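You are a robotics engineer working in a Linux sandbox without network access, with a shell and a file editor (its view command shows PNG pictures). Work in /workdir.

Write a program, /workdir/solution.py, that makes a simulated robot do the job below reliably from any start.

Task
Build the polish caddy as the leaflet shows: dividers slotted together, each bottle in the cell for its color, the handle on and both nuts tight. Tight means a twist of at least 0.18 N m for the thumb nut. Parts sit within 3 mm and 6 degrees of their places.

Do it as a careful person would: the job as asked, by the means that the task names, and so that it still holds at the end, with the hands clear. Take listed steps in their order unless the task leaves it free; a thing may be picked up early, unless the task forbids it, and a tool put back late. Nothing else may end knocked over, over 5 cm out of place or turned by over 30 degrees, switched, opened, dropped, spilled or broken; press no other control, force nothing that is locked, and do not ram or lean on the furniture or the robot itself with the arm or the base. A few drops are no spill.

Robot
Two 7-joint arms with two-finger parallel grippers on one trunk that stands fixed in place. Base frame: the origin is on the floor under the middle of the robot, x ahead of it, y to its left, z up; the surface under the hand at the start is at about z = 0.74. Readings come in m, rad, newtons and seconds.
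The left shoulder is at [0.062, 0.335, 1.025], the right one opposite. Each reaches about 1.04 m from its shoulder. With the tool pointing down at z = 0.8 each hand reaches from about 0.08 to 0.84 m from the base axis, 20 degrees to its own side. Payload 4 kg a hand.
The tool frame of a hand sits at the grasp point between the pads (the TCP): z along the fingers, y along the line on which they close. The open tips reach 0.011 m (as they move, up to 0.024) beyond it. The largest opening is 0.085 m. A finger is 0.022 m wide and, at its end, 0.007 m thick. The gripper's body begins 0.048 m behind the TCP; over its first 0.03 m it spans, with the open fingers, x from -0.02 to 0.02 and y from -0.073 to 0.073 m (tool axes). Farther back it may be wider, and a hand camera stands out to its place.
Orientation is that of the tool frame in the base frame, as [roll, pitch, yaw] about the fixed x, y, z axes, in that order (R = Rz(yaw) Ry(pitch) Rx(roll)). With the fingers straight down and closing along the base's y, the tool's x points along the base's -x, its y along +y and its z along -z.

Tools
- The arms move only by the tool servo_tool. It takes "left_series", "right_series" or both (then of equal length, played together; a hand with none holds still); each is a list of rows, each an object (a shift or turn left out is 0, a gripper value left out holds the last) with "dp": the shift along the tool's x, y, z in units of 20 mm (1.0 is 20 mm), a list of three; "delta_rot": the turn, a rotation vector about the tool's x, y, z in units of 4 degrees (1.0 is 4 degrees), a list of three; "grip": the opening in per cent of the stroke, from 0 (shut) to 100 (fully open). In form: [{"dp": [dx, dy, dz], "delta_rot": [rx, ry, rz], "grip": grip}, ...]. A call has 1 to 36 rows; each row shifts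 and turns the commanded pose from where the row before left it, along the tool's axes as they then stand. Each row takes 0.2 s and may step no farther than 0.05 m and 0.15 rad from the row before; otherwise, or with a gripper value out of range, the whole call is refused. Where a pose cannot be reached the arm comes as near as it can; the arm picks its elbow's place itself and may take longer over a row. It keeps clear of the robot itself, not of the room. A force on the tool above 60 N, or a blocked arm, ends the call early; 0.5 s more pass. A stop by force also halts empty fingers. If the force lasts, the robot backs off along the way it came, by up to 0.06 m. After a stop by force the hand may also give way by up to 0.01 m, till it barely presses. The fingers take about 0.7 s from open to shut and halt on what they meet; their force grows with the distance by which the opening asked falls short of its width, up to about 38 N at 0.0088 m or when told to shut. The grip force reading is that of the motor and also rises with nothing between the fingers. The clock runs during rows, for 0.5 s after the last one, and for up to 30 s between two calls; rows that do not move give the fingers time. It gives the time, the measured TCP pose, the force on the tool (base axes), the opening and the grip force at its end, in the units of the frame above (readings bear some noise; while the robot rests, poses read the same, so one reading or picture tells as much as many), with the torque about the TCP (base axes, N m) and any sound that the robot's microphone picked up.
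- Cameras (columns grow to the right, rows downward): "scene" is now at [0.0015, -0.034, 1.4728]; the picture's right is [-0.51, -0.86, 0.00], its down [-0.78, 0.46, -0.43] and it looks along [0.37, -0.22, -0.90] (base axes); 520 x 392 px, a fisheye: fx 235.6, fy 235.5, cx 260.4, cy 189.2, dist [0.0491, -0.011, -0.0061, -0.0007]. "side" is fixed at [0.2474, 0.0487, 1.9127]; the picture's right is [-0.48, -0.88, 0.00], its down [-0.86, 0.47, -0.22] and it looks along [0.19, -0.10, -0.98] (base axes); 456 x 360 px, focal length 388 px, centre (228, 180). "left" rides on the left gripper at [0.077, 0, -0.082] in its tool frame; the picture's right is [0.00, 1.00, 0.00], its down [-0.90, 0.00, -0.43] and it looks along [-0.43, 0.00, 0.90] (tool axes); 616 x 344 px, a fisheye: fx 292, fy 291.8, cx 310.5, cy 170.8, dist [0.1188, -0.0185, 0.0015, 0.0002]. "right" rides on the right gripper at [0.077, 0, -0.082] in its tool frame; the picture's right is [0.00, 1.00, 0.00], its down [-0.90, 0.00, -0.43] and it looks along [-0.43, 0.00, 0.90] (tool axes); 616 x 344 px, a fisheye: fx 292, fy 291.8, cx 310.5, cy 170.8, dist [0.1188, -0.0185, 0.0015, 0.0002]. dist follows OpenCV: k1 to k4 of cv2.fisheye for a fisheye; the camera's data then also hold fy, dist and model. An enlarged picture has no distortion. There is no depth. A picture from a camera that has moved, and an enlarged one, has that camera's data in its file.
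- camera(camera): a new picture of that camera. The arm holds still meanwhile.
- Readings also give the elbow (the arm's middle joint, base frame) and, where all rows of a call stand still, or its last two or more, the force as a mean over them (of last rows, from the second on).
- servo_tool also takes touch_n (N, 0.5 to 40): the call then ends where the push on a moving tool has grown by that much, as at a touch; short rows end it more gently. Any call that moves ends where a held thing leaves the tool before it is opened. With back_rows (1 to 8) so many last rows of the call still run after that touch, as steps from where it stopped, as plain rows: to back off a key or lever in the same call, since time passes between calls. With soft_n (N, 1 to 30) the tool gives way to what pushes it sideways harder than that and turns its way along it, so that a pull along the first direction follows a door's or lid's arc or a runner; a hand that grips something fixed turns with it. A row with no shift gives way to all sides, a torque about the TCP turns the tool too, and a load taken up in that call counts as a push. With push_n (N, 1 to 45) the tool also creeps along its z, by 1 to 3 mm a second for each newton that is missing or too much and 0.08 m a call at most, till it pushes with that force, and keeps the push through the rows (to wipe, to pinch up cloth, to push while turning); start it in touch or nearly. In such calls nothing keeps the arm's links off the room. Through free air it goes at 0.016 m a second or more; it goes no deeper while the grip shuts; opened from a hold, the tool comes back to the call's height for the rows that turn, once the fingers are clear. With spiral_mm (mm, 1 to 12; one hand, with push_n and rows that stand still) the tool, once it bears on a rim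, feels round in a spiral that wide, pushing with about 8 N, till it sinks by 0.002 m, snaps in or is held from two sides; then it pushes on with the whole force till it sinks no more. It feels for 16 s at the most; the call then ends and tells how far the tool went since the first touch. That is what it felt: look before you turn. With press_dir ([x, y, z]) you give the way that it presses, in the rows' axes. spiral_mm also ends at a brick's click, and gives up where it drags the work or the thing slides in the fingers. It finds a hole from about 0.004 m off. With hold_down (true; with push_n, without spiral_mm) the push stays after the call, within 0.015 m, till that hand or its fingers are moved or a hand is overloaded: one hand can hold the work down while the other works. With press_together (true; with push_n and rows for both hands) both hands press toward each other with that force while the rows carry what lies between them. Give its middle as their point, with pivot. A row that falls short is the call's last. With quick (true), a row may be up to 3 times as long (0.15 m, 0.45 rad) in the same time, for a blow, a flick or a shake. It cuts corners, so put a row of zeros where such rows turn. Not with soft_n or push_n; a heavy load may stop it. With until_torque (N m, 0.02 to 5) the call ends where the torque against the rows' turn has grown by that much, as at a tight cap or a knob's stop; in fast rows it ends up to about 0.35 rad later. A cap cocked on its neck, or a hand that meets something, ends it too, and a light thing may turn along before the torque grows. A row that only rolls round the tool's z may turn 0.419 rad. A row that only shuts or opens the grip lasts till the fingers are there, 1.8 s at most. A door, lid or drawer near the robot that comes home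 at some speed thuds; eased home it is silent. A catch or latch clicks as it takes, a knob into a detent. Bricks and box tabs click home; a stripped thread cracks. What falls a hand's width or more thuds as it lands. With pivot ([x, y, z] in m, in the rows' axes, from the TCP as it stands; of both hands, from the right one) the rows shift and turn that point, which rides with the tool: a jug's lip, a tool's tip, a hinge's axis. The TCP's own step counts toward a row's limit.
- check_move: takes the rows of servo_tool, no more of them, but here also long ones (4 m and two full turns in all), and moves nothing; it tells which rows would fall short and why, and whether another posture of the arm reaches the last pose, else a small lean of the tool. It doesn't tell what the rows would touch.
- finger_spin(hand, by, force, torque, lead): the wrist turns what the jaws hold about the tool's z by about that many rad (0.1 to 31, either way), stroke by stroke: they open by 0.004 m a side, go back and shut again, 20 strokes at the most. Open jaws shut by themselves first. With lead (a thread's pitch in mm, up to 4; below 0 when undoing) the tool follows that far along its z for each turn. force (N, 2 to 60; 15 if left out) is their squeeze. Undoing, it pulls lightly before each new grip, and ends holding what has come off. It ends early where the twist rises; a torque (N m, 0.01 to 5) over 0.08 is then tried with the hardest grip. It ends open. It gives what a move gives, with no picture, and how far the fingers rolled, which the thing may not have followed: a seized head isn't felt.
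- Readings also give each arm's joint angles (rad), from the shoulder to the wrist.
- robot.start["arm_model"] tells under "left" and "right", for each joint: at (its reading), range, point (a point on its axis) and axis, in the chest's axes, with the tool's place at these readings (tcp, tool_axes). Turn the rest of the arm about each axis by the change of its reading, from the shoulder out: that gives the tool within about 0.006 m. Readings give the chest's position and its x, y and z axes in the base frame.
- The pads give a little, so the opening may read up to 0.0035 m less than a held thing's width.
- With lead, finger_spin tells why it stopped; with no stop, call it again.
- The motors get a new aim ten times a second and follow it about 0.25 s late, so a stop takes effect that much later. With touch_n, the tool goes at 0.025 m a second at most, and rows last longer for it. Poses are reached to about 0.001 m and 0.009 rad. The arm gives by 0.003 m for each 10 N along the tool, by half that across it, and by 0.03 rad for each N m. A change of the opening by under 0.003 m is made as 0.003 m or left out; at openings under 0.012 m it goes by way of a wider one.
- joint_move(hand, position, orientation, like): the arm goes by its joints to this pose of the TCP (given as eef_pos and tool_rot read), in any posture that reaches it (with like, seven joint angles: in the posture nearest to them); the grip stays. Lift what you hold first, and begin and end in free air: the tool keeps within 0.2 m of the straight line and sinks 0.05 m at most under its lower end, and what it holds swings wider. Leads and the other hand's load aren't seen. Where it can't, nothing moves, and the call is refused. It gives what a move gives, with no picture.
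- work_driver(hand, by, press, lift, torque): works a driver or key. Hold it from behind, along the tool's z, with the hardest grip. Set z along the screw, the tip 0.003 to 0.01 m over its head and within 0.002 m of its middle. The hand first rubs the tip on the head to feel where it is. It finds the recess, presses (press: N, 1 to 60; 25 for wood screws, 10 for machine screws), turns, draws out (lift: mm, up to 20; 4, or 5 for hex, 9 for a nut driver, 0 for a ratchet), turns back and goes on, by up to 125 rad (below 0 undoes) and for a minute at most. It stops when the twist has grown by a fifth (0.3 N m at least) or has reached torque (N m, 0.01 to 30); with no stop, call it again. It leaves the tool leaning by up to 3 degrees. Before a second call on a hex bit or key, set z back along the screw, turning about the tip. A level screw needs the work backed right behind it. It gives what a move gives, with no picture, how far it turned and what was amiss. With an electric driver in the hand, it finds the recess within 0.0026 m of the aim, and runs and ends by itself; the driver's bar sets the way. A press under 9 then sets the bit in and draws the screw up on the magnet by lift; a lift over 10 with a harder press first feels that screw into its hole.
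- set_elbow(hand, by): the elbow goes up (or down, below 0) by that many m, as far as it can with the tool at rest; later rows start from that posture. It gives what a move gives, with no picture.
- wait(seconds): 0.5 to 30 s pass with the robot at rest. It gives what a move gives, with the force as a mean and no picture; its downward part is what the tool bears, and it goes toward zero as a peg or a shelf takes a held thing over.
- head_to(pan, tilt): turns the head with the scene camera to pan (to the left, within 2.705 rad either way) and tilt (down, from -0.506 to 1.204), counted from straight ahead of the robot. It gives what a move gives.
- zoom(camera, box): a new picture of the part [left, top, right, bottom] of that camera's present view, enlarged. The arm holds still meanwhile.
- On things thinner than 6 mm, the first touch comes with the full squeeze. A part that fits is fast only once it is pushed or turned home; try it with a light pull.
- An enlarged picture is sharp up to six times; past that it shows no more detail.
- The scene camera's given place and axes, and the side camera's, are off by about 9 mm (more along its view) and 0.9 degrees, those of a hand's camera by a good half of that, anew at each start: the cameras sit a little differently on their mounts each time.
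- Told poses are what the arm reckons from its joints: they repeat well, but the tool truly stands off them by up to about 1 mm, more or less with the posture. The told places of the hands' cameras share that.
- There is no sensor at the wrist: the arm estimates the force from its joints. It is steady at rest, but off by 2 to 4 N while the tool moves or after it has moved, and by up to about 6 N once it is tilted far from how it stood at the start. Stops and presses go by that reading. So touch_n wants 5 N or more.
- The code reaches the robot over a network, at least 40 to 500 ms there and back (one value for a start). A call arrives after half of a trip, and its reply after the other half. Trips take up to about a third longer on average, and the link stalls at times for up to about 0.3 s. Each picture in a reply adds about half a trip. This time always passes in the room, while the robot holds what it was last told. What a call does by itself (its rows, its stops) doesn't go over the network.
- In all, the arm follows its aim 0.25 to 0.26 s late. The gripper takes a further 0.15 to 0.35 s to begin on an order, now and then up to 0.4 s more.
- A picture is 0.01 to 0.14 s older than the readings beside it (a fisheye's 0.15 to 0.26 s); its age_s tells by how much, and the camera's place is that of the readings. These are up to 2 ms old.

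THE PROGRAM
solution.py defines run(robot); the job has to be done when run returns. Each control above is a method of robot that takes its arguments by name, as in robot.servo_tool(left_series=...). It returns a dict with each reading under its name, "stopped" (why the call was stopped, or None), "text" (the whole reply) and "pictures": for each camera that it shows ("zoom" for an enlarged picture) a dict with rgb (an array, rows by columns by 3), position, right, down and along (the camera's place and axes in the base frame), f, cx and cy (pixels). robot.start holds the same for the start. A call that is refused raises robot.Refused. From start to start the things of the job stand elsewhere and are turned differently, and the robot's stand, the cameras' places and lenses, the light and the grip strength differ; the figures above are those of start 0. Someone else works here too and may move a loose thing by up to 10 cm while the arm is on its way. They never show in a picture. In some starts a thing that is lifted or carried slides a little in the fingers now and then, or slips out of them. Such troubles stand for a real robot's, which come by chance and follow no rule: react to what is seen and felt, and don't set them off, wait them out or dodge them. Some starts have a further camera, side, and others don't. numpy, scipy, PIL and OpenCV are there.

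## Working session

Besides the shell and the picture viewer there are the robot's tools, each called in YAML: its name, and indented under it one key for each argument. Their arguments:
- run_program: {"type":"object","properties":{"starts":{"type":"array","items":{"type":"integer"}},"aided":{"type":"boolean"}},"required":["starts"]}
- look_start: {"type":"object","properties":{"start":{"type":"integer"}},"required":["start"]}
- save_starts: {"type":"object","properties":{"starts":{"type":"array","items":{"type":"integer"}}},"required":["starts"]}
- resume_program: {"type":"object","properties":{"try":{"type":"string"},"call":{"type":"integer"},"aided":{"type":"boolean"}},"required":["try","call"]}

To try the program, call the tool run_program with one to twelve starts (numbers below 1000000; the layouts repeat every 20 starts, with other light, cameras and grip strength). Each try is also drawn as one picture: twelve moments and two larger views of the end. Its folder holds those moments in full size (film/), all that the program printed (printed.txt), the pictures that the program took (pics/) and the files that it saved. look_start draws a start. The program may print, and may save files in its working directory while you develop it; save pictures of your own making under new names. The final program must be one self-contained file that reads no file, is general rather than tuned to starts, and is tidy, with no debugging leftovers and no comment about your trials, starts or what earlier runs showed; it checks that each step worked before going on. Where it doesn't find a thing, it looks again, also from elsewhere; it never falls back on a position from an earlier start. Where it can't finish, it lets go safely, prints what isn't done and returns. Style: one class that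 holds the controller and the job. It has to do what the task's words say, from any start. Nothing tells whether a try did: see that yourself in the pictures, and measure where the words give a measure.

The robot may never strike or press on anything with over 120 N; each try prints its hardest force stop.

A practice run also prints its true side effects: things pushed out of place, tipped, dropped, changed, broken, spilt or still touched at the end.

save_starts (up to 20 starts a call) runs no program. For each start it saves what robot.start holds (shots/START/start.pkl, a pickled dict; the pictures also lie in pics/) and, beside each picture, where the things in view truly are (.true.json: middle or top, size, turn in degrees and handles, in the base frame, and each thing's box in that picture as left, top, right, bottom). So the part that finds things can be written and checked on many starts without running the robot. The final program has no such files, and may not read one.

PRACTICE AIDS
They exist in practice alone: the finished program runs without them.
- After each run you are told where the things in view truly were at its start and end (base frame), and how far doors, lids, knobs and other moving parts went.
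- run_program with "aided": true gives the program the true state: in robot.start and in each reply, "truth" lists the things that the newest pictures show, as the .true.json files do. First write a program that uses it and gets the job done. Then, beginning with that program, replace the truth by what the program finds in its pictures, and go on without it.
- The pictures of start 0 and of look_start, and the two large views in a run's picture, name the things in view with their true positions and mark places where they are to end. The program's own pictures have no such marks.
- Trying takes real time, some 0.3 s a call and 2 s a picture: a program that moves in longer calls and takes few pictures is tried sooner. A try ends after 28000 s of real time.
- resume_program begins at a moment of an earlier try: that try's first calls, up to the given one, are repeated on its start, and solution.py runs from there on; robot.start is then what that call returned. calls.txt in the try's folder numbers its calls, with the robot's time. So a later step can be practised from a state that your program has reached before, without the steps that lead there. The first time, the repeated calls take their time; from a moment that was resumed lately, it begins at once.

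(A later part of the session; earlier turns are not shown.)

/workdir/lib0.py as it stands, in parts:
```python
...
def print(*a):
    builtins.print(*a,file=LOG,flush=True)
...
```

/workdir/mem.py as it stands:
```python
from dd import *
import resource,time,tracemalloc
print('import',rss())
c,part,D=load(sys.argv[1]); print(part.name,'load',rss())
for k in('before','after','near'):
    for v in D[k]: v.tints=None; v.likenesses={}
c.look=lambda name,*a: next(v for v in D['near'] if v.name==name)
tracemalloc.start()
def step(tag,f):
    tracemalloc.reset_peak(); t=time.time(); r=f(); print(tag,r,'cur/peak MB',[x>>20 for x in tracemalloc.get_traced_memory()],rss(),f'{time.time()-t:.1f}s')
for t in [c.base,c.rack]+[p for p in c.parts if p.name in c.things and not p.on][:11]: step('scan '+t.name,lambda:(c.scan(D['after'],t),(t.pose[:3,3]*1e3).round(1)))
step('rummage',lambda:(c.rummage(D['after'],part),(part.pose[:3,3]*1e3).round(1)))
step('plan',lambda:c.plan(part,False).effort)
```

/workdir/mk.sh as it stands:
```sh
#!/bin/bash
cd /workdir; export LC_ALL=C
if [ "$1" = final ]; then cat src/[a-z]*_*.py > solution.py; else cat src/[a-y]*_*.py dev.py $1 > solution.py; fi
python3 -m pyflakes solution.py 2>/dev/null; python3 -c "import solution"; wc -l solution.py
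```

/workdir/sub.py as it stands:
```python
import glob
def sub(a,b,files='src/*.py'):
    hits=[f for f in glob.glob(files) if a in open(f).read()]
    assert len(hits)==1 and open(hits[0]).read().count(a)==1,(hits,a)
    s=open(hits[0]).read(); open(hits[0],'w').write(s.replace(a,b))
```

```bash
cd /workdir && cat src/ee_fallen.py src/f_survey.py src/g_plan.py
```

```text
    # ---- Finding a part that has fallen ----

    def news(self, view):
        """For each pixel, how clearly it has changed since work on the present part began."""
        before, slack = np.zeros_like(view.rgb), 1
        for earlier in self.before:
            if earlier.name == view.name:
                uv, slack = np.float32(self.pixels(earlier, self.underlay(view))[0]), max(round(view.f / earlier.f), 1)
                cv2.remap(earlier.rgb, uv, None, cv2.INTER_LINEAR, before, cv2.BORDER_TRANSPARENT)
        known = before.any(2) if before.any() else slice(None)
        now, before = (np.log(cv2.GaussianBlur(np.float32(rgb), (0, 0), slack) + 12) for rgb in (view.rgb, before))
        now -= np.median((now - before)[known])
        return np.clip(np.maximum(now - widen(before, slack), -widen(-before, slack) - now).max(2) / 0.06 - 0.3, 0, 1)

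    def clues(self, view, part):
        """For each pixel, how much it speaks for the part being there, and how far off the known things are."""
        stuffs, shape = list(samples(part.pieces, 1)), view.rgb.shape[:2]
        likeness = np.minimum(np.max([self.likeness(view, stuff) for stuff in stuffs], axis=0) / 0.4, 1)
        uv, solids = self.raster(view).reshape(-1, 2), self.solids(view, self.others(part) + view.arms)
        index, depth = self.nearest(view, uv, solids)
        ghost = self.nearest(view, uv, self.solids(view, [Record(pieces=part.pieces, pose=part.former)]))[1] < depth
        alike = np.array([solid.part.stuff in stuffs + ["paper"] for solid in solids] + [False])[index]
        ghost, alike = (widen(np.uint8(mask).reshape(shape), int(view.f / 300) + 1) for mask in (ghost, alike))
        news = self.news(view)  # it says nothing where the part was, and little in front of the part's own colours
        vote = likeness * np.where(alike, 0.25 + np.where(ghost, 0.1, 0.45 * news), np.maximum(news, ghost)) - 0.35
        return np.float32(np.dstack([cv2.GaussianBlur(np.float32(vote), (0, 0), 1.5), depth.reshape(shape)]))

    def hunches(self, views, part, low, high):
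        """Poses between two corners in which a part would explain the pictures, best first; and their rating."""
        def votes(view, image, spots):
            uv, depth = self.pixels(view, spots)
            vote, limit = np.moveaxis(self.sample(image, uv), 2, 0)
            return vote * (depth < limit + 4 * MM) * ((uv > 0) & (uv < len(image))).all(2)

        def rate(frames):
            """The votes within the outline, less a toll for reaching into other things or floating above them."""
            spots = points @ frames[:, :3, :3].transpose(0, 2, 1) + frames[:, None, :3, 3]
            sunk = self.sample(heights, (spots[..., 1::-1] - (MAP_Y[0], MAP_X[0])) / MM) + TABLE - spots[..., 2]
            rating = -np.clip(sunk / (3 * MM) - 0.3, 0, 1).mean(1) - np.clip(-sunk.max(1) / 0.04, 0, 1)
            for view, image in clues:
                sight = np.einsum("ni,nij->nj", view.pose[:3, 3] - spots.mean(1), frames[:, :3, :3])
                facing = np.maximum(sight @ normals.T, 0) / np.linalg.norm(sight, axis=1, keepdims=True)
                rating += 4 * (votes(view, image, spots) * facing).mean(1) / len(clues)
            return rating

        clues, (points, normals) = [(view, self.clues(view, part)) for view in views], skin(part.pieces, 160)
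        heights = cv2.erode(relief(self.others(part), MAP_X, MAP_Y), np.ones((3, 3)))
        chance, count, middle = np.random.default_rng(0), 400, points.mean(0)
        scatter = chance.uniform(low, high, (500, 500, 3))
        odds = np.float64(sum(votes(view, image, scatter) for view, image in clues)).clip(0).ravel() ** 4 + 1e-12
        frames = np.array([pose(spot, turn) @ pose(-point) for spot, turn, point in zip(
            chance.choice(scatter.reshape(-1, 3), count, p=odds / odds.sum()),
            Rotation.random(count, chance).as_matrix(), chance.choice(points, count))])
        best, nudges = rate(frames), np.tile(np.eye(4), (count, 1, 1))
        size = np.linalg.norm(points - middle, axis=1).max()
        for step in np.geomspace(12 * MM, MM, 150):
            nudges[:, :3, :3] = Rotation.from_rotvec(chance.normal(0, step / size, (count, 3))).as_matrix()
            nudges[:, :3, 3] = middle - nudges[:, :3, :3] @ middle + chance.normal(0, step / 2, (count, 3))
            ratings = rate(frames @ nudges)
            frames, best = np.where((ratings > best)[:, None, None], frames @ nudges, frames), np.maximum(ratings, best)
        return frames[np.argsort(-best)], rate

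    def poise(self, views, part, frame, reach):
        """The part, fitted freely to the pictures from this pose on."""
        middle = pose(corners(part.pieces).mean(0))
        body = Record(pieces=moved(part.pieces, np.linalg.inv(middle)), pose=frame @ middle, play=play(15, 20))
        views = [Record(**{**vars(view), "play": np.minimum(view.play, play(1, 0.1))}) for view in views]
        self.fit(views, [body], self.others(part), np.geomspace(reach, 1.2 * MM, 5), keen=True)
        return Record(pose=body.pose @ np.linalg.inv(middle), match=body.match * min(body.seen / 80, 1))

    def inspect(self, part, guess):
        """The best fit of a part to close pictures round a guessed pose, with its merit."""
        def trial(frame):
            body = self.poise(views, part, frame, 7 * MM)
            return Record(**vars(body), merit=body.match + rate(body.pose[None])[0])

        hull, chance = corners(part.pieces), np.random.default_rng(0)
        middle, size = place(guess, hull.mean(0)), np.ptp(hull, axis=0).max() / 2 + 0.01
        views = [self.look(name, middle, size + 0.03) for name in self.mounts]
        frames, rate = self.hunches(views, part, middle - size, middle + size)
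        flip = about(hull.mean(0), (np.pi, 0, 0))
        bodies = [trial(frame @ turn) for frame in (guess, *frames[[0, 3, 10, 30]]) for turn in (pose(), flip)]
        for count in np.repeat((10, 4, 2, 1), 20):  # hops from ever fewer of the best fits
            bodies.sort(key=lambda body: -body.merit)
            k, (shift, turn) = chance.integers(count), np.split(chance.normal(0, play((10, 4, 8), (20, 3, 3))), 2)
            hop = pose(shift) @ about(hull.mean(0), turn) @ (flip if chance.random() < 0.25 else pose())
            bodies[k] = max(bodies[k], trial(bodies[k].pose @ hop), key=lambda body: body.merit)
        return max(bodies, key=lambda body: body.merit)

    def rummage(self, views, part):
        """Searches for a part that may lie anywhere and anyhow; tells whether it is found."""
        hull, guesses = corners(part.pieces), []
        for frame in self.hunches(views, part, (GRID_X[0], GRID_Y[0], TABLE), (GRID_X[-1], GRID_Y[-1], TABLE + 0.1))[0]:
            if len(guesses) < 2 and all(np.linalg.norm(place(frame - other, hull.mean(0))) > 0.05 for other in guesses):
                guesses.append(frame)
        best = max((self.inspect(part, guess) for guess in guesses + [part.former]), key=lambda body: body.merit)
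        if best.match < 0.5 or best.merit < 0.6:
            return False
        level = pose(turn=(0, 0, bearing(best.pose[2, :2]) * (len(part.symmetries) > 2)))  # a round part's y
        part.slack = SNUG
        self.note(part, bedded(best.pose @ level, hull))
        for carrier in (self.base, self.rack, self.strip):
            if relief([carrier], *place(part.pose, hull.mean(0))[:2, None]).any():
                self.attach(part, carrier, np.linalg.inv(carrier.pose) @ part.pose)
        return True

    # ---- Getting to know the table ----

    def visit(self, hand, point, side, tilt, distance):
        """Takes a hand to a vantage, kept above everything."""
        tool = self.vantage(hand, point, side, tilt, distance)
        room = self.headroom(self.skyline(), place(tool, hand_cloud(STROKE)))
        self.travel(hand, self.within_reach(hand, lifted(tool, max(0.01 - room, 0))))

    def portrait(self, name, thing, margin=0.02):
        return self.look(name, place(thing.pose, corners(self.assembly(thing).pieces)), margin)

    def overview(self):
        """Pictures of the whole table, with both hands out of the way."""
        for hand in HANDS:
            self.rest(hand)
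        return ([self.look("scene", (0.54, y, TABLE), 0.36) for y in (0.28, -0.1, -0.48)]
                + [self.look(hand, (0.56, y, TABLE), 0.45) for hand, y in zip(HANDS, (0.05, -0.15))])

    def search(self, views, thing):
        """Finds a thing in these pictures, or else in further ones from over the table."""
        if self.locate(views, thing):
            return
        self.things = {other.name: other for other in self.others(thing)}
        for hand, x, y in (("right", 0.42, -0.5), ("right", 0.68, -0.3), ("right", 0.42, -0.15),
                           ("left", 0.42, 0.2), ("left", 0.68, 0.05)):
            point = np.array([x, y, TABLE])
            self.visit(hand, point, bearing(point - self.shoulders[hand]) + 100 * DEG * np.sign(y), 20 * DEG, 0.42)
            view = self.look(hand, point, 0.3)
            self.rest(hand)
            if self.locate([view], thing):
                return
        raise RuntimeError(f"the {thing.name} is not to be found")

    def calibrate(self):
        """Finds how the cameras sit on their mounts, from pictures of the base; gives those pictures."""
        views, mounts = [], {name: Record(pose=pose(), play=play(6, 0.6)) for name in HANDS}
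        middle = place(self.base.pose, (0, 0, 0.02))
        for hand in HANDS:
            for side, tilt, distance in ((-80, 25, 0.27), (0, 40, 0.34), (80, 25, 0.36)):
                self.visit(hand, middle, bearing(middle - self.shoulders[hand]) + side * DEG, tilt * DEG, distance)
                views.append(self.portrait(hand, self.base, 0.03))
            self.rest(hand)
            views.append(self.portrait(hand, self.base, 0.03))
        scene = self.portrait("scene", self.base, 0.04)
        in_scene, base = self.assembly(self.base), self.assembly(self.base)
        scene.play = play(9, 0.9)
        self.fit([scene], [in_scene], [], np.geomspace(14 * MM, MM, 7))
        if in_scene.match < 0.5:
            return None
        self.locate(views[1::4] + views[2::4], self.base)
        base.pose = max(self.base.pose @ spins(2), key=lambda frame: frame[:3, 0] @ in_scene.pose[:3, 0])
        for view in views:
            view.mount, view.play = mounts[view.name], play(0.5, 0.09)
        self.fit(views, [base], [], np.array([16, 10, 6, 3, 1.5, 0.8]) * MM, mounts.values())
        if min(self.settle([view], self.base, base.pose, 1.5 * MM).match for view in views) < 0.4:
            return None
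        self.note(self.base, base.pose)
        scene.pose = base.pose @ np.linalg.inv(in_scene.pose) @ scene.pose
        self.mounts["scene"] = np.linalg.inv(camera_pose(self.lenses["scene"])) @ scene.pose
        for hand in HANDS:
            self.mounts[hand] = self.mounts[hand] @ mounts[hand].pose
        return views + [scene]

    def lettering(self, view, frame):
        """How much fine print a picture shows on the front of a base that stands so; None without a clear sight."""
        patch = np.broadcast_arrays(np.arange(-24, 24, 0.5), -47.5, np.arange(3.5, 11, 0.5)[:, None])
        face = place(frame, np.stack(patch, 2) * MM)
        uv, depth = self.pixels(view, face)
        sight = view.pose[:3, 3] - face.mean((0, 1))
        detail = -frame[:3, 1] @ sight / (sight @ sight) * view.f * MM  # pixels per mm
        if detail < 0.5 or (uv < 0).any() or (uv > view.rgb.shape[1::-1]).any():
            return None
        limit = self.nearest(view, uv.reshape(-1, 2), self.solids(view, self.others(self.base) + view.arms))[1]
        if (limit < depth.ravel()).mean() > 0.02:
            return None
        level = np.log(self.sample(view.rgb, uv).mean(2) + 12)
        return (level - gaussian_filter1d(level, 5, axis=1))[:, 16:-16].std(0).mean()

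    def face_front(self, views):
        """Turns the base's frame so that its FRONT print is at -y."""
        frames = [self.base.pose @ turn for turn in spins(2)]
        for hand, side in ((None, 0), ("left", 130), ("right", -130), ("left", 45), ("right", -45)):
            if hand:
                self.visit(hand, self.base.pose[:3, 3], side * DEG, 45 * DEG, 0.3)
                views = [self.portrait(hand, self.base)]
                self.rest(hand)
            marks = [[mark for view in views if (mark := self.lettering(view, frame)) is not None] for frame in frames]
            votes = [np.median(seen) - 0.06 if seen else 0 for seen in marks]
            if abs(votes[0] - votes[1]) > 0.025:
                self.note(self.base, frames[np.argmax(votes)])
                self.base.postures = spins(30, np.pi, bearing(self.base.pose[:3, 0]) - np.pi / 2)
                return
        raise RuntimeError("the front of the base cannot be made out")

    def survey(self):
        for hand in HANDS:
            self.rest(hand)
        self.call("head_to", pan=-0.15, tilt=1.0)
        self.call("wait", seconds=0.5)
        self.lenses["scene"] = self.call("camera", camera="scene")["pictures"]["scene"]
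        for _ in range(3):
            views = self.overview()[:3]
            for thing in (self.leaflet, self.base):
                self.search(views, thing)
            if portraits := self.calibrate():
                break
        else:
            raise RuntimeError("the cameras do not agree on where the base is")
        views = self.overview()
        loose = sorted((part for part in self.parts if not part.on), key=lambda part: part.name == "white bottle")
        for thing in [self.leaflet, self.strip, self.rack] + loose:
            self.search(views, thing)
        self.face_front(portraits)
        racks = [self.portrait(name, self.rack) for name in ("scene", "left")]
        same, turned = (self.settle(racks, self.rack, self.rack.pose @ turn, 4 * MM) for turn in spins(2))
        self.note(self.rack, (turned if turned.match > same.match + 0.08 else same).pose)
        self.rack.postures = spins(30, np.pi, bearing(self.rack.pose[:3, 0]) - np.pi / 2)
        first, second = self.parts[-2:]
        if (first.pose - second.pose)[:3, 3] @ self.base.pose[:3, 0] < 0:
            first.pose, second.pose = second.pose, first.pose
        footprints = [place(thing.pose, corners(thing.pieces))[:, :2] for thing in self.things.values()]
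        self.bounds = ConvexHull(np.vstack(footprints)).equations  # the table reaches at least this far

    def refresh(self, part):
        """Looks whether anything has been moved, and gives the pictures; the base and this part have to be found."""
        views = self.overview()
        carried = [grip.part for grip in self.held.values()]
        standing = [thing for thing in self.others(self.leaflet, *carried) if not thing.on]
        missing = [thing for thing in standing if not self.confirm(views, thing, 5 * MM, 0.45)]
        for thing in missing + [part] * (part.name not in self.things):
            if thing is (part.on or part) or thing is self.base:
                self.search(views, thing)
            else:
                self.locate(views, thing)
        return views

    # ---- Choosing hands and grasps ----

    def effort(self, hand, tool, maps, width):
        """How awkward a tool pose is; infinite where the hand cannot get."""
        if -tool[2, 2] < np.cos(56 * DEG) or (twist := abs(self.twist(hand, tool))) > 165 * DEG:
            return np.inf
        if not (self.reaches(hand, tool) and self.reaches(hand, lifted(tool, 0.1))):
            return np.inf
        points = place(tool, hand_cloud(round(width, 3)))
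        room = max((margin for margin, heights in zip(MARGINS, maps) if self.headroom(heights, points) > 0), default=0)
        lean, stretch = np.arccos(min(-tool[2, 2], 1)), np.linalg.norm(self.outward(hand, tool)) / (UPPER_ARM + FOREARM)
        balks = sum((np.abs(between(tool, other)) < play(90, 12)).all() for other in self.balked)
        return (lean / 0.4) ** 2 + (twist / 2.2) ** 4 + 3 * stretch ** 20 + 16 / room + 8 * balks if room else np.inf

    def options(self, part, frame, maps, grasps, slack, sweep=(pose(),)):
        """For each hand and grasp that can be at a part in this pose, the least effort and the symmetry giving it."""
        found = {}
        for hand, (k, way) in product(HANDS, enumerate(grasps)):
            efforts = [max(self.effort(hand, tool, maps, way.width + slack) for tool in frame @ turn @ sweep @ way.pose)
                       for turn in part.symmetries]
            if efforts[best := np.argmin(efforts)] < np.inf:
                found[hand, k] = Record(hand=hand, grasp=way, effort=efforts[best], turn=part.symmetries[best])
        return found

    @staticmethod
    def pair(takes, puts):
        """The hand and grasp that suit both ends of a carry best."""
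        plans = [Record(hand=take.hand, grasp=take.grasp, turn=take.turn, put=put, effort=take.effort + put.effort)
                 for key, take in takes.items() if (put := puts.get(key))]
        return min(plans, key=lambda plan: plan.effort, default=Record(effort=np.inf))

    @staticmethod
    def offer(puts, key, **put):
        if key not in puts or put["effort"] < puts[key].effort:
            puts[key] = Record(**put)

    def free_spots(self, part):
        """Places on the bare table with room for a part, nearest to it first."""
        room = cv2.distanceTransform(np.uint8(relief(self.others(part), GRID_X, GRID_Y) == 0), cv2.DIST_L2, 5) * CELL
        spots = {(GRID_X[i], GRID_Y[j], TABLE): room[i, j] for i in range(0, 150, 8) for j in range(0, len(GRID_Y), 8)
                 if (self.bounds @ (GRID_X[i], GRID_Y[j], 1)).max() < -0.02}
        needed = min(np.ptp(corners(part.pieces), axis=0).max() / 2 + 0.06, 0.8 * max(spots.values()))
        roomy = [spot for spot in spots if spots[spot] >= needed]
        return sorted(roomy, key=lambda spot: np.linalg.norm(spot - part.pose[:3, 3]))

    def add_stops(self, part, maps, puts):
        """Adds the ways on that lead over up to three stops on the table, and as a last resort any stop at all."""
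        spots, points = self.free_spots(part), place(part.pose, corners(part.pieces))
        postures = part.stops or [pose(), pose(-np.r_[points.mean(0)[:2], points[:, 2].min() - 0.01]) @ part.pose]
        frames = [pose(spot) @ posture for spot in spots[::len(spots) // 10 + 1] for posture in postures]
        stops = [(frame, self.options(part, frame, maps, part.grasps + part.spares, SNUG)) for frame in frames]
        for frame, options in stops * 3:
            onward = min(self.pair(options, puts).effort + 10, 200)
            for key, option in options.items():
                self.offer(puts, key, effort=option.effort + onward, stop=frame @ option.turn, partner=None)

    def add_handovers(self, part, maps, takes, puts):
        """Adds the ways on in which the other hand takes the part over, the two hands pointing down in a V."""
        for (key, take), put, turn in product(takes.items(), list(puts.values()), part.symmetries):
            tools = {take.hand: take.grasp.pose, put.hand: turn @ put.grasp.pose}
            if len(tools) < 2 or not -0.35 < tools["left"][:3, 2] @ tools["right"][:3, 2] < 0.5:
                continue
            widths = {way.hand: round(way.grasp.width + SNUG, 3) for way in (take, put)}
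            points = place(np.linalg.inv(tools["left"]) @ tools["right"], hand_cloud(widths["right"]))
            if any(((np.c_[points, np.ones(len(points))] @ solid.planes.T).max(1) < 4 * MM).any()
                   for solid in gripper_pieces(widths["left"])):
                continue
            left, right = (tools[hand][:3, 2] for hand in HANDS)
            upright = Rotation.align_vectors([(0, 1, 0), (0, 0, -1)], [right - left, right + left])[0].as_matrix()
            for spin in spins(3, 90 * DEG, -30 * DEG):
                frame = pose(MEETING) @ spin @ pose(turn=upright) @ pose(-(tools["left"] + tools["right"])[:3, 3] / 2)
                effort = sum(self.effort(hand, frame @ tools[hand], maps, widths[hand]) for hand in HANDS)
                self.offer(puts, key, effort=effort + put.effort + 20, stop=frame,
                           partner=Record(hand=put.hand, grasp=put.grasp, turn=turn))

    def plan(self, part, aside):
        """How to carry a part on: to its place or, where no one grasp will do, to the other hand or to a stop."""
        maps, grasps = self.terrain(part, MARGINS), part.grasps + part.spares
        takes = {(hand, k): Record(hand=hand, grasp=way, effort=0, turn=pose())
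                 for hand, grip in self.held.items() for k, way in enumerate(grasps) if way is grip.grasp}
        takes = takes or self.options(part, part.pose, maps, grasps, part.slack)
        puts = self.options(part, self.base.pose @ part.goal, maps, part.grasps, SNUG, part.sweep)
        puts = {key: Record(**vars(put), stop=None) for key, put in puts.items() if not aside}
        if self.pair(takes, puts).effort > 30 and not part.threaded:
            if not part.stops:
                self.add_handovers(part, maps, takes, puts)
            self.add_stops(part, maps, puts)
        return self.pair(takes, puts)
```

```bash
cd /workdir && cat src/h_job.py src/z_run.py; cat dev.py
```

```text
    # ---- Carrying parts ----

    def feels(self, hand, way):
        """Tells whether the fingers stand as far apart as they should in this grasp."""
        return abs(self.state[hand + "_width"] - way.width) < min(0.5 * way.width, 3.5 * MM)

    def backed(self, tool, distance):
        """A tool pose drawn back from a part: up along the pads, or straight back while the other hand holds it."""
        way = -tool[:3, 2] if self.held else (0, 0, 1) - tool[2, 1] * tool[:3, 1]
        return pose(distance * way / np.linalg.norm(way)) @ tool

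    def withdraw(self, hand):
        """Opens the fingers a little and draws them clear."""
        self.held.pop(hand, None)
        self.grip(hand, self.state[hand + "_width"] + SNUG + MM)
        self.move(hand, self.within_reach(hand, self.backed(self.tool(hand), 0.06)), 0.012)

    def lower(self, hand, goal):
        """Goes down to a pose until something is felt; gives the height that is left."""
        for _ in range(3):
            before, load = self.tool(hand)[2, 3], hand in self.held
            if (self.move(hand, goal, 0.005, touch_n=7) or before - self.tool(hand)[2, 3] < 1.5 * MM
                    or load != (hand in self.held)):
                break
        return self.tool(hand)[2, 3] - goal[2, 3]

    def watch(self, hand, part, *frames):
        """Pictures of a part, where it is and in these poses, from all three cameras; this hand's sets the frame."""
        points = np.vstack([place(frame, corners(part.pieces)) for frame in (part.pose, *frames)])
        views = [self.look(name, points, 0.07) for name in self.mounts if name != hand]
        views.append(self.look(hand, points, 0.045))
        views[-1].play, views[-1].weight = play(0.05, 0.01), 2
        return views

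    def sees(self, hand, part, reach):
        """Looks at a part from the hand that comes for it and notes its pose anew; tells whether it is there."""
        for holder, grip in list(self.held.items()):
            body = self.poise(self.watch(hand, part), part, part.pose, reach)
            if body.match > 0.4:
                part.pose, grip.hold = body.pose, np.linalg.inv(self.tool(holder)) @ body.pose
            return body.match > 0.4
        carrier = part.on or part
        view = self.portrait(hand, carrier, 0.03)
        view.play = play(0.5, 0.05)
        return self.confirm([view], carrier, reach, 0.35) or self.confirm(self.watch(hand, part), carrier, reach, 0.35)

    def approach(self, part, plan):
        """Brings the open fingers round a part, looking at it on the way down; tells whether they got there."""
        def tool(distance):
            return self.backed(part.pose @ plan.turn @ plan.grasp.pose, distance)

        hand, planned = plan.hand, part.pose
        self.grip(hand, plan.grasp.width + part.slack)
        if not self.travel(hand, tool(0.08)):
            return False
        for distance, reach in ((0.04, 10 * MM), (0, 4 * MM)):
            seen = part.name in self.things and self.sees(hand, part, reach)
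            if not seen or np.abs(part.pose - planned)[:3, 3].max() > 0.012:
                self.balked.append(tool(0))
                return False
            if self.lower(hand, tool(distance)) > 2 * MM:
                self.move(hand, self.backed(self.tool(hand), 0.05))
                self.balked.append(tool(0))
                self.doubt(part)
                return False
        return True

    def doubt(self, part):
        """Has a part that lies loose searched for anew."""
        if not (self.held or part.threaded):
            self.forget(part)

    def pick(self, part, plan):
        """Takes a part, from where it lies or from the other hand, and lifts it; tells whether the hand has it."""
        hand = plan.hand
        if not self.approach(part, plan):
            return False
        self.grip(hand, 0)
        if not self.feels(hand, plan.grasp):
            self.balked.append(self.tool(hand))
            self.doubt(part)
            self.withdraw(hand)
            return False
        holders, part.on = list(self.held), None
        self.held[hand] = Record(part=part, grasp=plan.grasp, hold=np.linalg.inv(plan.grasp.pose), rounds=0)
        self.note(part, self.tool(hand) @ self.held[hand].hold)
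        for holder in holders:
            self.withdraw(holder)
            self.rest(holder)
        self.move(hand, lifted(self.tool(hand), 0.03), 0.006)
        return hand in self.held

    def pass_on(self, part, plan):
        """Takes the held part to its stop: on the table, where it is let go, or in the air for the other hand."""
        hand, partner = plan.hand, plan.put.partner
        tool = plan.put.stop @ np.linalg.inv(self.held[hand].hold)
        if not (self.travel(hand, lifted(tool, 0.03)) and self.held):
            return
        if partner:
            part.slack = SNUG
            self.pick(part, partner)
            self.rest(partner.hand)
        elif self.lower(hand, lifted(tool, -0.02)) > 4 * MM:
            self.withdraw(hand)
            self.forget(part)
        else:
            self.balked.append(tool)

    def shove(self, part):
        """Pushes a divider that lies between the rack's rails along them, till one end stands out to be pinched."""
        way = self.rack.pose[:3, 0] * np.sign((self.rack.pose - self.base.pose)[:3, 3] @ self.rack.pose[:3, 0])
        maps, points = self.terrain(part, MARGINS), place(part.pose, skin(part.pieces, 60)[0])
        along = (place(part.pose, corners(part.pieces)) - self.rack.pose[:3, 3]) @ way
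        behind = points - np.outer((points - self.rack.pose[:3, 3]) @ way - along.min() + 0.02, way)
        strokes = [Record(hand=hand, path=[stance(point + (0, 0, 0.021) + step * way, bearing(way) + side * np.pi / 2)
                                           for step in np.linspace(0, max(0.157 - along.max(), 0.03), 8)])
                   for hand, point, side in product(HANDS, behind, (-1, 1))]
        for stroke in strokes:
            stroke.effort = max(self.effort(stroke.hand, tool, maps, 0) for tool in stroke.path)
        best = min(strokes, key=lambda stroke: stroke.effort)
        if best.effort < np.inf:
            self.grip(best.hand, 0)
            if self.travel(best.hand, lifted(best.path[0], 0.05)) and self.lower(best.hand, best.path[0]) < 2 * MM:
                self.move(best.hand, best.path[-1], 0.005, touch_n=7)
            self.move(best.hand, lifted(self.tool(best.hand), 0.05))

    # ---- Putting parts in their places ----

    def gauge(self, hand, part, reach):
        """Fits a part and the base to new pictures; gives the base's pose as this hand sees it."""
        views = self.watch(hand, part, self.base.pose @ part.goal)
        base = Record(pieces=self.base.pieces, pose=self.base.pose, play=play((5, 5, 0.1), (0.05, 0.05, 2)))
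        pivot = self.tool(hand) @ pose((0, 0, 0.013)) if hand in self.held else part.pose
        offset, give = np.linalg.inv(pivot) @ part.pose, part.give if hand in self.held else play((2, 2, 4), 2)
        body = Record(pieces=moved(part.pieces, offset), pose=pivot, play=give)
        self.fit(views, [base, body], [thing for thing in self.others(part) if thing is not self.base],
                 np.geomspace(reach, 0.8 * MM, 5))
        if base.match < 0.4 or body.match < 0.3 or body.seen < 15:
            return None
        self.note(self.base, flat(base.pose))
        part.pose = body.pose @ offset
        if hand in self.held:
            self.held[hand].hold = np.linalg.inv(self.tool(hand)) @ part.pose
        return base.pose

    def insert(self, hand, part, goal, aim):
        """Lines the held part up over its goal on the base and lets it down; tells whether it went in."""
        def tool(height):
            return lifted(base @ goal, height) @ np.linalg.inv(grip.hold) @ pose(aim)

        def ease(height, slack):
            """Down in short steps, each of which takes out what the last one missed."""
            for step in (5 * MM,) + (2.5 * MM, 0) * 4:
                if self.lower(hand, tool(height + step)) > 1.5 * MM or hand not in self.held:
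                    return False
                if np.abs(between(tool(height), self.tool(hand))[:2]).max() < slack and not step:
                    break
            return True

        grip = self.held[hand]
        for height, reach, slack in ((0.009, 12 * MM, np.inf), (0.0015, 3 * MM, 0.5 * part.clearance)):
            base = self.gauge(hand, part, reach)
            if base is None or hand not in self.held or not ease(part.depth + height, slack):
                return False
        if part.kind == "divider":  # one that catches with an end turns in the fingers, which is not felt
            self.lower(hand, tool(part.depth - 4 * MM))
            if (base := self.gauge(hand, part, 6 * MM)) is None or hand not in self.held:
                return False
            if place(part.pose - base @ goal, corners(part.pieces))[:, 2].max() > part.depth - 1.5 * MM:
                return False
        height = part.landing - 5 * MM + self.lower(hand, tool(part.landing - 5 * MM))
        if part.kind == "nut" and height > part.depth - 2 * MM:  # the stud's tip tells how high it is in the fingers
            grip.hold = np.linalg.inv(self.tool(hand)) @ lifted(part.pose, part.depth - height)
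        return hand in self.held and height < part.landing + 4 * MM

    def seat(self, part, plan):
        """Takes the held part to its place on the base; tells whether it got there."""
        hand, goal = plan.hand, part.goal @ plan.put.turn
        self.held[hand].rounds += 1
        for aim in AIMS:
            hover = lifted(self.base.pose @ goal, part.depth + 0.04) @ np.linalg.inv(self.held[hand].hold)
            if np.linalg.norm((hover - self.tool(hand))[:2, 3]) > 0.02:
                there = self.travel(hand, hover)
            else:
                there = self.move(hand, lifted(self.tool(hand), hover[2, 3] - self.tool(hand)[2, 3]), 0.01)
            if there and hand in self.held and self.insert(hand, part, goal, np.r_[aim, 0] * part.clearance):
                del self.held[hand]
                self.attach(part, self.base, lifted(part.goal, part.landing))
                part.threaded, part.slack = part.kind == "nut", SNUG
            if not (there and hand in self.held):
                break
        return part.on is self.base

    def sits(self, hand, part):
        """Looks whether a part is in its place, and notes where it is."""
        base = self.gauge(hand, part, 5 * MM)
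        if base is None:
            self.doubt(part)
            return False
        offset = np.linalg.inv(base) @ part.pose
        self.attach(part, self.base, part.offset if part.threaded else offset)
        miss = between(part.goal, offset)
        return np.hypot(*miss[:2]) < 3.5 * MM and miss[2] < 3 * MM and offset[2, 2] > np.cos(3 * DEG)

    # ---- Tightening a nut ----

    def screw(self, part, plan):
        """Runs the nut between the fingers down its stud stroke by stroke; tells whether it ends tight.

        When the nut stops, the pads ride up on its knurl, which shows in their opening. The twist
        is then read against the arm's reading with the fingers open.
        """
        def nut(turn=0.0):
            return self.base.pose @ part.offset @ plan.put.turn @ pose(turn=(0, 0, turn))

        def arc(start, end):
            turns = np.linspace(start, end, int(abs(end - start) / 0.135) + 2)
            return [lifted(nut(turn) @ hold, lead * (turn - first)) for turn in turns]

        def stroke(ends):
            """Gives the angle at which it ended, and the twist if the pads rode up."""
            widths, torques = [self.grip(hand, 0)], []
            for start, end in zip([first, *ends], ends):
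                origin, *path = arc(start, end)
                if not (self.feels(hand, plan.grasp) and self.follow(hand, path, origin=origin)):
                    return None, None
                widths.append(self.state[hand + "_width"])
                torques.append(self.state[hand + "_ft_torque"][2])
                if stuck := len(ends) > 1 and widths[-1] - min(widths) > 0.45 * MM:
                    break
            self.grip(hand, loose)
            return end, max(torques) - self.state[hand + "_ft_torque"][2] if stuck else None

        def room(way):
            turns = way * np.arange(0, 61, 5) * DEG
            free = takewhile(lambda turn: self.effort(hand, nut(turn) @ plan.grasp.pose, maps, loose) < np.inf, turns)
            return way * max([20 * DEG, *np.abs(list(free))])

        hand, maps = plan.hand, self.terrain(part, MARGINS[1:2])
        lead, loose, twists = THREAD / (2 * np.pi), plan.grasp.width + SNUG, []
        hold, first, last = np.linalg.inv(nut()) @ self.tool(hand), room(1), room(-1)
        for count in range(int((part.landing + 3 * MM) / lead / min(first - last, 60 * DEG))):
            height = (part.offset - part.goal)[2, 3]
            near = height < 1.6 * MM
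            if not self.follow(hand, arc(wrap(attitude(self.tool(hand))[0] - attitude(nut() @ hold)[0]), first)[1:]):
                return False
            end, twist = stroke(np.arange(first, max(last, first - 60 * DEG), -5 * DEG) - 5 * DEG if near else [last])
            if end is None:
                return False
            hold = plan.grasp.pose
            self.attach(part, self.base, lifted(part.goal, max(height - lead * (first - end), 0)))
            if (near or count % 5 == 0) and not self.confirm(self.watch(hand, part), self.base, 12 * MM, 0.35):
                return False
            twists += [] if twist is None else [twist]
            if len(twists) >= 2 and max(twists) > TIGHT:
                return True
        return False

    # ---- The job ----

    def advance(self, part, plan):
        """Takes a part one leg further; tells whether it is then in its place, with the fingers still round it."""
        if plan.effort == np.inf:
            if part.on is self.rack and not self.held:
                self.shove(part)
            self.doubt(part)
        elif part.threaded:  # lifting it would lift the base
            plan.turn = plan.put.turn
            return self.approach(part, plan)
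        elif plan.hand in self.held or self.pick(part, plan):
            if plan.put.stop is None:
                return self.seat(part, plan)
            self.pass_on(part, plan)
        return False

    def install(self, part):
        self.balked = []
        for attempt in range(12):
            views = self.refresh(part)
            if attempt == 0:  # what to compare with, should a part fall
                self.before = views
                for other in self.parts:
                    other.former = other.pose
            plan = self.plan(part, aside=any(grip.rounds >= 2 for grip in self.held.values()))
            if self.advance(part, plan):
                fast = part.threaded and self.screw(part, plan) or part.kind != "nut"
                self.withdraw(plan.hand)
                part.done = self.sits(plan.hand, part) and fast
            if part.done:
                return
        raise RuntimeError(f"the {part.name} does not go into its place")

    def clear_away(self):
        """Puts down what is still held and takes the hands away."""
        for part in self.parts * 3:
            if any(grip.part is part for grip in self.held.values()):
                self.advance(part, self.plan(part, aside=True))
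        for hand in HANDS:
            self.rest(hand)

    def build(self):
        try:
            try:
                self.survey()
                for part in self.parts:
                    self.install(part)
            finally:
                self.clear_away()
        except (RuntimeError, self.robot.Refused) as trouble:
            print(f"Stopped: {trouble}.")
        left = [part.name for part in self.parts if not part.done]
        print(f"Not done: {', '.join(left)}." if left else "The caddy is built.")


def run(robot):
    CaddyBuilder(robot).build()

import pickle, time, traceback
LOG=open('log.txt','a'); np.set_printoptions(precision=2,suppress=True,linewidth=220)
def log(*a): print(*a,file=LOG,flush=True)
def mm(v): v=np.array(v,float); return np.r_[v[:3]/MM,v[3:]/DEG].round(2)
def tilt(f): return np.degrees(np.arccos(np.clip(f[2,2],-1,1)))
def where(f): return f'({f[0,3]*1e3:.1f},{f[1,3]*1e3:.1f},{(f[2,3]-TABLE)*1e3:.1f},{bearing(f[:3,0])/DEG:.1f})'
class Dev(CaddyBuilder):
    known=[]; surveyed=False; n=0; calls=0; last=None; pics=0
    def call(self,control,**a):
        held=dict(self.held); r=super().call(control,**a); self.calls+=1
        for h,g in held.items():
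            if h not in self.held: log(f'  #{self.calls} LOST',g.part.name,where(g.part.pose))
        h='left' if 'left_series' in a else 'right'
        if r.get('stopped') or r.get('sound') or 'until_torque' in a:
            log(f'     #{self.calls} t{r["time_s"]:.0f} {h} z{(r[h+"_eef_pos"][2]-TABLE)*1e3:.1f} hd{attitude(self.tool(h))[0]/DEG:.0f} w{r[h+"_width"]*1e3:.1f} F{r[h+"_ft_force"]} T{r[h+"_ft_torque"]}',str(r.get('stopped'))[:150],r.get('sound') or '')
        for t in r.get('truth') or []:
            x=np.array(t['centre'])
            if not any(n==t['name'] and np.abs(x-y).max()<0.004 for n,y in self.known) and not any(np.linalg.norm(self.tool(h)[:3,3]-x)<0.11 for h in self.held):
                self.known.append((t['name'],x))
                if self.surveyed: log('   TRUTH',self.calls,t['name'],t['centre'],t['yaw'],t['tilt'])
        if control=='joint_move': log('   joint_move',a['hand'])
        return r
    def shot(self,tag,views,things,raw=False):
        ims=[]
        for v in views:
            im=np.ascontiguousarray(v.rgb[:,:,::-1]).copy()
            for t in things:
                for p in t.pieces:
                    uv,d=self.pixels(v,place(t.pose,p.points))
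                    if d.min()>0.01 and np.abs(uv).max()<5e3: cv2.polylines(im,[np.round(cv2.convexHull(uv.astype(np.float32))*16).astype(np.int32)],True,(0,255,0),1,cv2.LINE_AA,4)
            ims.append(cv2.resize(im,(520,520),interpolation=cv2.INTER_AREA))
        self.n+=1; cv2.imwrite(f'{self.n:03d}_{tag}.jpg',np.hstack(ims)); return self.n
    def fit(self,views,things,scenery,reaches,mounts=(),keen=False):
        before=[Record(**{k:x for k,x in vars(v).items() if k not in('tints','likenesses','ground','spots')}) for v in views],[Record(**vars(t)) for t in things],[Record(pieces=t.pieces,pose=t.pose,name=t.name) for t in scenery],reaches
        r=super().fit(views,things,scenery,reaches,mounts,keen); self.last=views,things,before; return r
    def dump(self,n): pickle.dump(self.last[2],open(f'{n:03d}.pkl','wb'))
    def gauge(self,hand,part,reach):
        p0=part.pose; r=super().gauge(hand,part,reach); views,(base,body),before=self.last
        n=self.shot('gauge_'+part.name.replace(' ','_'),views,[base,body]); self.dump(n)
        g=min((base.pose@part.goal@s for s in part.symmetries),key=lambda f:-f[:3,0]@part.pose[:3,0])
        log(f'  [{n}] #{self.calls} gauge {"ok" if r is not None else "FAIL"} base {base.match:.2f}/{base.seen:.0f} {mm(between(before[1][0].pose,base.pose))[[0,1,2,5]]} body {body.match:.2f}/{body.seen:.0f} {mm(between(before[1][1].pose,body.pose))} rel {mm(between(g,part.pose))}')
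        return r
    def confirm(self,views,thing,reach,least):
        p0=thing.pose; r=super().confirm(views,thing,reach,least); t=self.last[1][0]
        if len(views)<4 or not r:
            n=self.shot('confirm_'+thing.name.replace(' ','_'),self.last[0],[t]); self.dump(n)
            log(f'  [{n}] #{self.calls} confirm {thing.name} {r} {t.match:.2f}/{t.seen:.0f} moved {mm(between(p0,thing.pose))[[0,1,5]]}')
        return r
    def scan(self,views,thing):
        r=super().scan(views,thing); log('  locate',thing.name,r,where(thing.pose)+f' tilt {tilt(thing.pose):.0f}' if r else ''); return r
    def calibrate(self):
        m=dict(self.mounts); r=super().calibrate(); log('calibrate',r is not None,where(self.base.pose),*[mm(between(m[k],self.mounts[k])) for k in m]); return r
    def lettering(self,view,frame):
        r=super().lettering(view,frame)
        if r is not None: log(f'  lettering {view.name} {bearing(frame[:3,0])/DEG:.0f} {r:.3f}')
        return r
    def survey(self):
        super().survey(); self.surveyed=True; self.save(); log('SURVEY',self.state['time_s'],where(self.base.pose),where(self.rack.pose))
    def overview(self):
        self.views=super().overview(); return self.views
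    def refresh(self,wanted):
        r=super().refresh(wanted); self.shot('over',self.views,list(self.things.values())); return r
    def shove(self,part): log(f'  #{self.calls} SHOVE'); self.save(); super().shove(part); log(f'  #{self.calls} shoved')
    def plan(self,part,aside):
        t=time.time(); p=super().plan(part,aside)
        if aside: log('  ASIDE')
        if p.effort==np.inf: log(f'PLAN #{self.calls} t{self.state["time_s"]:.0f} {part.name} at {where(part.pose)} NONE'); self.save(); return p
        k=[w is p.grasp for w in part.grasps+part.spares].index(True)
        log(f'PLAN #{self.calls} t{self.state["time_s"]:.0f} {part.name} at {where(part.pose)} {p.hand} g{k}/{len(part.grasps)} w{p.grasp.width*1e3:.0f} lean {tilt(-part.pose@p.turn@p.grasp.pose):.0f} effort {p.effort:.1f}','' if p.put.stop is None else ('handover ' if p.put.partner else 'stop ')+where(p.put.stop)+f' tilt {tilt(p.put.stop):.0f} {time.time()-t:.0f}s')
        if p.put.stop is not None: self.save()
        return p
    def inspect(self,part,guess):
        b=super().inspect(part,guess); n=self.shot('inspect_'+part.name.replace(' ','_'),self.last[0],[Record(pieces=part.pieces,pose=b.pose)])
        log(f'  [{n}] #{self.calls} inspect {where(guess)} -> {where(b.pose)} tilt {tilt(b.pose):.0f} match {b.match:.2f} merit {b.merit:.2f}'); return b
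    def rummage(self,views,part):
        t=time.time(); r=super().rummage(views,part); log('  rummage',part.name,r,where(part.pose),f'tilt {tilt(part.pose):.0f} on',part.on and part.on.name,f'{time.time()-t:.0f}s'); return r
    def sees(self,hand,part,reach):
        p0=part.pose; r=super().sees(hand,part,reach)
        if self.held:
            n=self.shot('sees_'+part.name.replace(' ','_'),self.last[0],self.last[1]); log(f'  [{n}] #{self.calls} sees {r} {self.last[1][0].match:.2f}/{self.last[1][0].seen:.0f}',mm(between(p0,part.pose)))
        return r
    def doubt(self,part): log(f'  #{self.calls} DOUBT'); super().doubt(part)
    def pick(self,part,plan):
        r=super().pick(part,plan); log(f'  #{self.calls} pick',r,self.state[plan.hand+'_width']); return r
    def travel(self,hand,goal):
        r=super().travel(hand,goal); e=mm(between(goal,self.tool(hand)))
        if not r or np.abs(e[:3]).max()>3 or np.abs(e[3:]).max()>1.5: log('  TRAVEL',hand,r,e,np.degrees(self.state[hand+'_joint angles']).round())
        return r
    def lower(self,hand,goal):
        r=super().lower(hand,goal)
        if hand in self.held and VERBOSE: log('      lower',mm(between(goal,self.tool(hand))))
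        return r
    def insert(self,hand,part,goal,aim):
        r=super().insert(hand,part,goal,aim); log(f'  #{self.calls} insert',r,f'height {(part.pose-self.base.pose@goal)[2,3]*1e3:.1f}'); return r
    def sits(self,hand,part):
        r=super().sits(hand,part); log('  sits',r); return r
    trace=None
    def screw(self,part,plan):
        self.trace=[]; self.nut=part; r=super().screw(part,plan); self.trace=None; log('  screw',r); return r
    def follow(self,hand,*a,**k):
        r=super().follow(hand,*a,**k)
        if self.trace is not None: self.trace.append((self.state[hand+'_width'],self.state[hand+'_ft_torque'][2],self.state[hand+'_gripper_force']))
        return r
    def grip(self,hand,width):
        r=super().grip(hand,width)
        if self.trace is not None:
            if width==0: self.trace=[(r,0,0)]
            elif len(self.trace)>2:
                T=np.array(self.trace); log(f'   stroke counted {(self.nut.offset-self.nut.goal)[2,3]*1e3:.2f} grip {T[-1,2]:.0f} w',''.join(str(int(round((w-T[:,0].min())/0.0003))) for w in T[:,0]),f'twist {T[1:,1].max()-self.state[hand+"_ft_torque"][2]:.2f}')
        return r
    def save(self):
        keep={k:v for k,v in vars(self).items() if k in('base','rack','strip','leaflet','parts','things','mounts','shoulders','senses','calls','held','balked','bounds')}
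        keep['lenses']={k:{**v,'rgb':np.zeros((v['rgb'].shape[0],v['rgb'].shape[1],0),np.uint8)} for k,v in self.lenses.items()}
        pickle.dump(keep,open(f'state_{self.calls}.pkl','wb'))
    def rest(self,hand):
        q=np.degrees(self.state[hand+'_joint angles']).round(); n=self.calls; super().rest(hand)
        if self.calls>n and abs(q[2])>25: log('   rest',hand,q,np.degrees(self.state[hand+'_joint angles']).round())
VERBOSE=True
def run(robot):
    c=Dev(robot); t0=time.time()
    try: c.build()
    except Exception: log(traceback.format_exc()); print(traceback.format_exc()[-400:])
    log('END',c.state['time_s'],c.calls,time.time()-t0,[p.name for p in c.parts if not p.done])
```

```bash
cd /workdir && time python3 mem.py runs/026_start0/drop2.pkl 2>&1 | tail -20; cat /tmp/rp_2.txt
```

```text
import [91, 91, 42]
short divider 4 load [107, 107, 57]
scan base (True, array([365.2, -80.5, 740. ])) cur/peak MB [19, 60] [187, 187, 131] 13.2s
scan rack (True, array([563.5, 221.8, 740. ])) cur/peak MB [19, 45] [187, 187, 131] 3.0s
scan pink bottle (True, array([ 460.4, -266.7,  740. ])) cur/peak MB [19, 49] [187, 187, 131] 1.4s
scan purple bottle (True, array([ 493.1, -326.7,  740. ])) cur/peak MB [19, 49] [187, 187, 131] 1.7s
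scan blue bottle (True, array([ 532.8, -226. ,  740. ])) cur/peak MB [19, 49] [187, 187, 131] 2.4s
scan white bottle (True, array([ 463.7, -120.3,  740. ])) cur/peak MB [19, 49] [187, 187, 131] 10.5s
scan black bottle (True, array([ 761.6, -176.4,  740. ])) cur/peak MB [19, 49] [187, 187, 131] 4.9s
scan red bottle (True, array([ 360.6, -448.2,  740. ])) cur/peak MB [19, 49] [187, 187, 131] 4.6s
scan orange bottle (True, array([ 575.9, -309.7,  740. ])) cur/peak MB [19, 49] [187, 187, 131] 2.3s
scan yellow bottle (True, array([ 298.6, -569.9,  740. ])) cur/peak MB [19, 49] [187, 187, 131] 2.5s
scan green bottle (True, array([ 393.3, -374. ,  740. ])) cur/peak MB [19, 49] [187, 187, 131] 2.6s
scan teal bottle (True, array([ 458.5, -414.4,  740. ])) cur/peak MB [19, 49] [187, 187, 131] 1.5s
scan nut 1 (True, array([422.1, 182.5, 740. ])) cur/peak MB [19, 49] [187, 187, 131] 0.8s
rummage (True, array([507.8, 271.9, 749.5])) cur/peak MB [32, 92] [230, 215, 159] 122.1s
plan 4.718348516790957 cur/peak MB [32, 84] [232, 197, 141] 0.5s
27.0 #134 short tilt 90 z1 True err 1 0 -0 0.90/1.67 0.90/1.67 0.61/0.71 47s
27.1 #129 short tilt 1 z19 True err 1 -0 0 0.72/0.98 0.63/0.73 0.83/0.77 49s
27.1 #218 short tilt 30 z64 True err 1 0 1 0.82/1.18 0.67/0.84 0.70/0.83 53s
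27.2 #75 long  tilt 7 z45 True err 1 -0 0 0.85/1.18 0.83/1.13 0.59/0.68 59s
27.2 #271 short tilt 108 z28 True err 3 0 -0 0.87/1.41 0.64/0.76 0.61/0.78 54s
27.4 #184 short tilt 90 z1 True err 1 0 -0 0.92/1.60 0.93/1.62 0.50/0.59 55s
27.4 #213 short tilt 90 z1 True err 2 4 0 0.88/1.61 0.90/1.62 0.72/0.71 72s
27.5 #130 short tilt 90 z2 True err 2 -0 -0 0.87/1.57 0.41/0.65 0.67/0.81 79s
27.5 #165 short tilt 90 z1 True err 1 -1 -0 0.85/1.59 0.58/0.61 0.00/0.00 65s
real	2m54.926s
user	1m57.282s
sys	0m0.266s
```

```bash
cd /workdir && cat > unused.py <<'EOF'
import ast,sys,re,collections
src=open(sys.argv[1]).read(); tree=ast.parse(src)
loads=collections.Counter(n.id for n in ast.walk(tree) if isinstance(n,ast.Name) and isinstance(n.ctx,ast.Load))
attrs=collections.Counter(n.attr for n in ast.walk(tree) if isinstance(n,ast.Attribute) and isinstance(n.ctx,ast.Load))
for n in tree.body:
    if isinstance(n,(ast.Import,ast.ImportFrom)):
        for a in n.names:
            if not loads[a.asname or a.name]: print('unused import',a.name)
    elif isinstance(n,ast.FunctionDef):
        if not loads[n.name]: print('unused func',n.name)
    elif isinstance(n,ast.Assign):
        for t in ast.walk(n):
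            if isinstance(t,ast.Name) and isinstance(t.ctx,ast.Store) and not loads[t.id]: print('unused const',t.id)
    elif isinstance(n,ast.ClassDef):
        for m in n.body:
            if isinstance(m,ast.FunctionDef) and not attrs[m.name]: print('unused method',m.name)
import builtins
glob=set(dir(builtins))|{a.asname or a.name for n in tree.body if isinstance(n,(ast.Import,ast.ImportFrom)) for a in n.names}|{n.name for n in tree.body if isinstance(n,(ast.FunctionDef,ast.ClassDef))}|{t.id for n in tree.body if isinstance(n,ast.Assign) for t in ast.walk(n) if isinstance(t,ast.Name) and isinstance(t.ctx,ast.Store)}
funcs=[n for n in tree.body if isinstance(n,ast.FunctionDef)]+[m for n in tree.body if isinstance(n,ast.ClassDef) for m in n.body if isinstance(m,ast.FunctionDef)]
for f in funcs:
    st={n.id for n in ast.walk(f) if isinstance(n,ast.Name) and isinstance(n.ctx,ast.Store)}|{a.arg for n in ast.walk(f) if isinstance(n,ast.arguments) for a in n.args+n.kwonlyargs+[x for x in (n.vararg,n.kwarg) if x]}|{n.name for n in ast.walk(f) if isinstance(n,(ast.FunctionDef,ast.ExceptHandler)) and n is not f and n.name}
    ld={n.id for n in ast.walk(f) if isinstance(n,ast.Name) and isinstance(n.ctx,ast.Load)}
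    for x in st-ld-{'_','self'}: print('unused local',f.name,x)
    for x in ld-st-glob: print('UNDEFINED',f.name,x)
stores={n.attr for n in ast.walk(tree) if isinstance(n,ast.Attribute) and isinstance(n.ctx,ast.Store)}
for x in stores:
    if not attrs[x]: print('attr never read',x)
print(max(map(len,src.splitlines())))
EOF
cat src/[a-z]*_*.py > /tmp/final.py; python3 unused.py /tmp/final.py; cat /tmp/rp_2.txt | tail -n +10
```

```text
unused import linear_sum_assignment
unused method __init__
unused func run
120
28.10 #77 long  tilt 90 z1 True err 1 -0 0 0.91/1.48 0.90/1.52 0.89/1.48 84s
```

```bash
cd /workdir && python3 - <<'EOF'
from sub import sub
sub("from scipy.optimize import linear_sum_assignment\n","")
EOF
grep -n "linear_sum" src/*.py dev.py *.py | grep -v "^solution" | head; ./mk.sh; sleep 420; cat /tmp/rp_2.txt | tail -n +10
```

```text
old025.py:14:from scipy.optimize import linear_sum_assignment
1664 solution.py
28.10 #77 long  tilt 90 z1 True err 1 -0 0 0.91/1.48 0.90/1.52 0.89/1.48 84s
28.10 #233 short tilt 108 z16 True err 1 1 0 0.83/1.03 0.85/1.05 0.84/1.02 62s
28.10 #313 short tilt 90 z1 True err 1 0 0 0.85/1.55 0.83/1.53 0.51/0.61 46s
28.10 #428 short tilt 27 z61 True err 1 1 0 0.90/1.30 0.31/0.48 0.66/0.64 53s
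28.10 #570 short tilt 106 z14 True err 1 -1 -0 0.89/1.25 0.88/1.20 0.90/1.24 51s
28.11 #78 long  tilt 90 z1 True err 1 -3 -0 0.87/1.19 0.87/1.22 0.70/0.70 56s
28.4 #78 long  tilt 91 z29 True err 1 -1 0 0.78/1.42 0.74/1.37 0.80/0.74 61s
28.6 #78 long  tilt 90 z28 True err 2 2 -0 0.82/1.47 0.79/1.41 0.76/0.85 60s
28.7 #78 long  tilt 90 z39 True err 1 2 -1 0.78/1.45 0.77/1.43 0.69/0.69 60s
28.7 #234 short tilt 71 z15 True err 2 0 -1 0.63/0.79 0.88/1.05 0.61/0.74 48s
28.7 #412 short tilt 90 z25 True err 2 0 -1 0.43/0.50 0.76/1.04 0.46/0.51 42s
28.7 #438 short tilt 90 z1 True err 1 1 -0 0.90/1.34 0.40/0.40 0.45/0.44 39s
28.8 #78 long  tilt 76 z15 True err 1 -0 -0 0.86/1.26 0.85/1.22 0.86/1.26 57s
28.8 #333 short tilt 87 z44 True err 1 -0 -0 0.84/1.31 0.84/1.31 0.72/0.57 52s
28.8 #444 short tilt 107 z7 True err 1 -1 -0 0.90/1.54 0.91/1.55 0.90/1.54 48s
28.9 #271 short tilt 71 z15 True err 1 0 -0 0.77/1.25 0.60/0.79 0.62/0.84 47s
28.9 #295 short tilt 73 z12 True err 2 0 -0 0.77/1.26 0.73/0.66 0.56/0.63 41s
28.9 #412 short tilt 76 z32 True err 1 0 0 0.88/1.28 0.56/0.78 0.71/0.69 46s
29.40 #653 short tilt 0 z19 True err 1 0 0 0.86/1.57 0.63/0.78 0.65/0.81 46s
28 28 []
```

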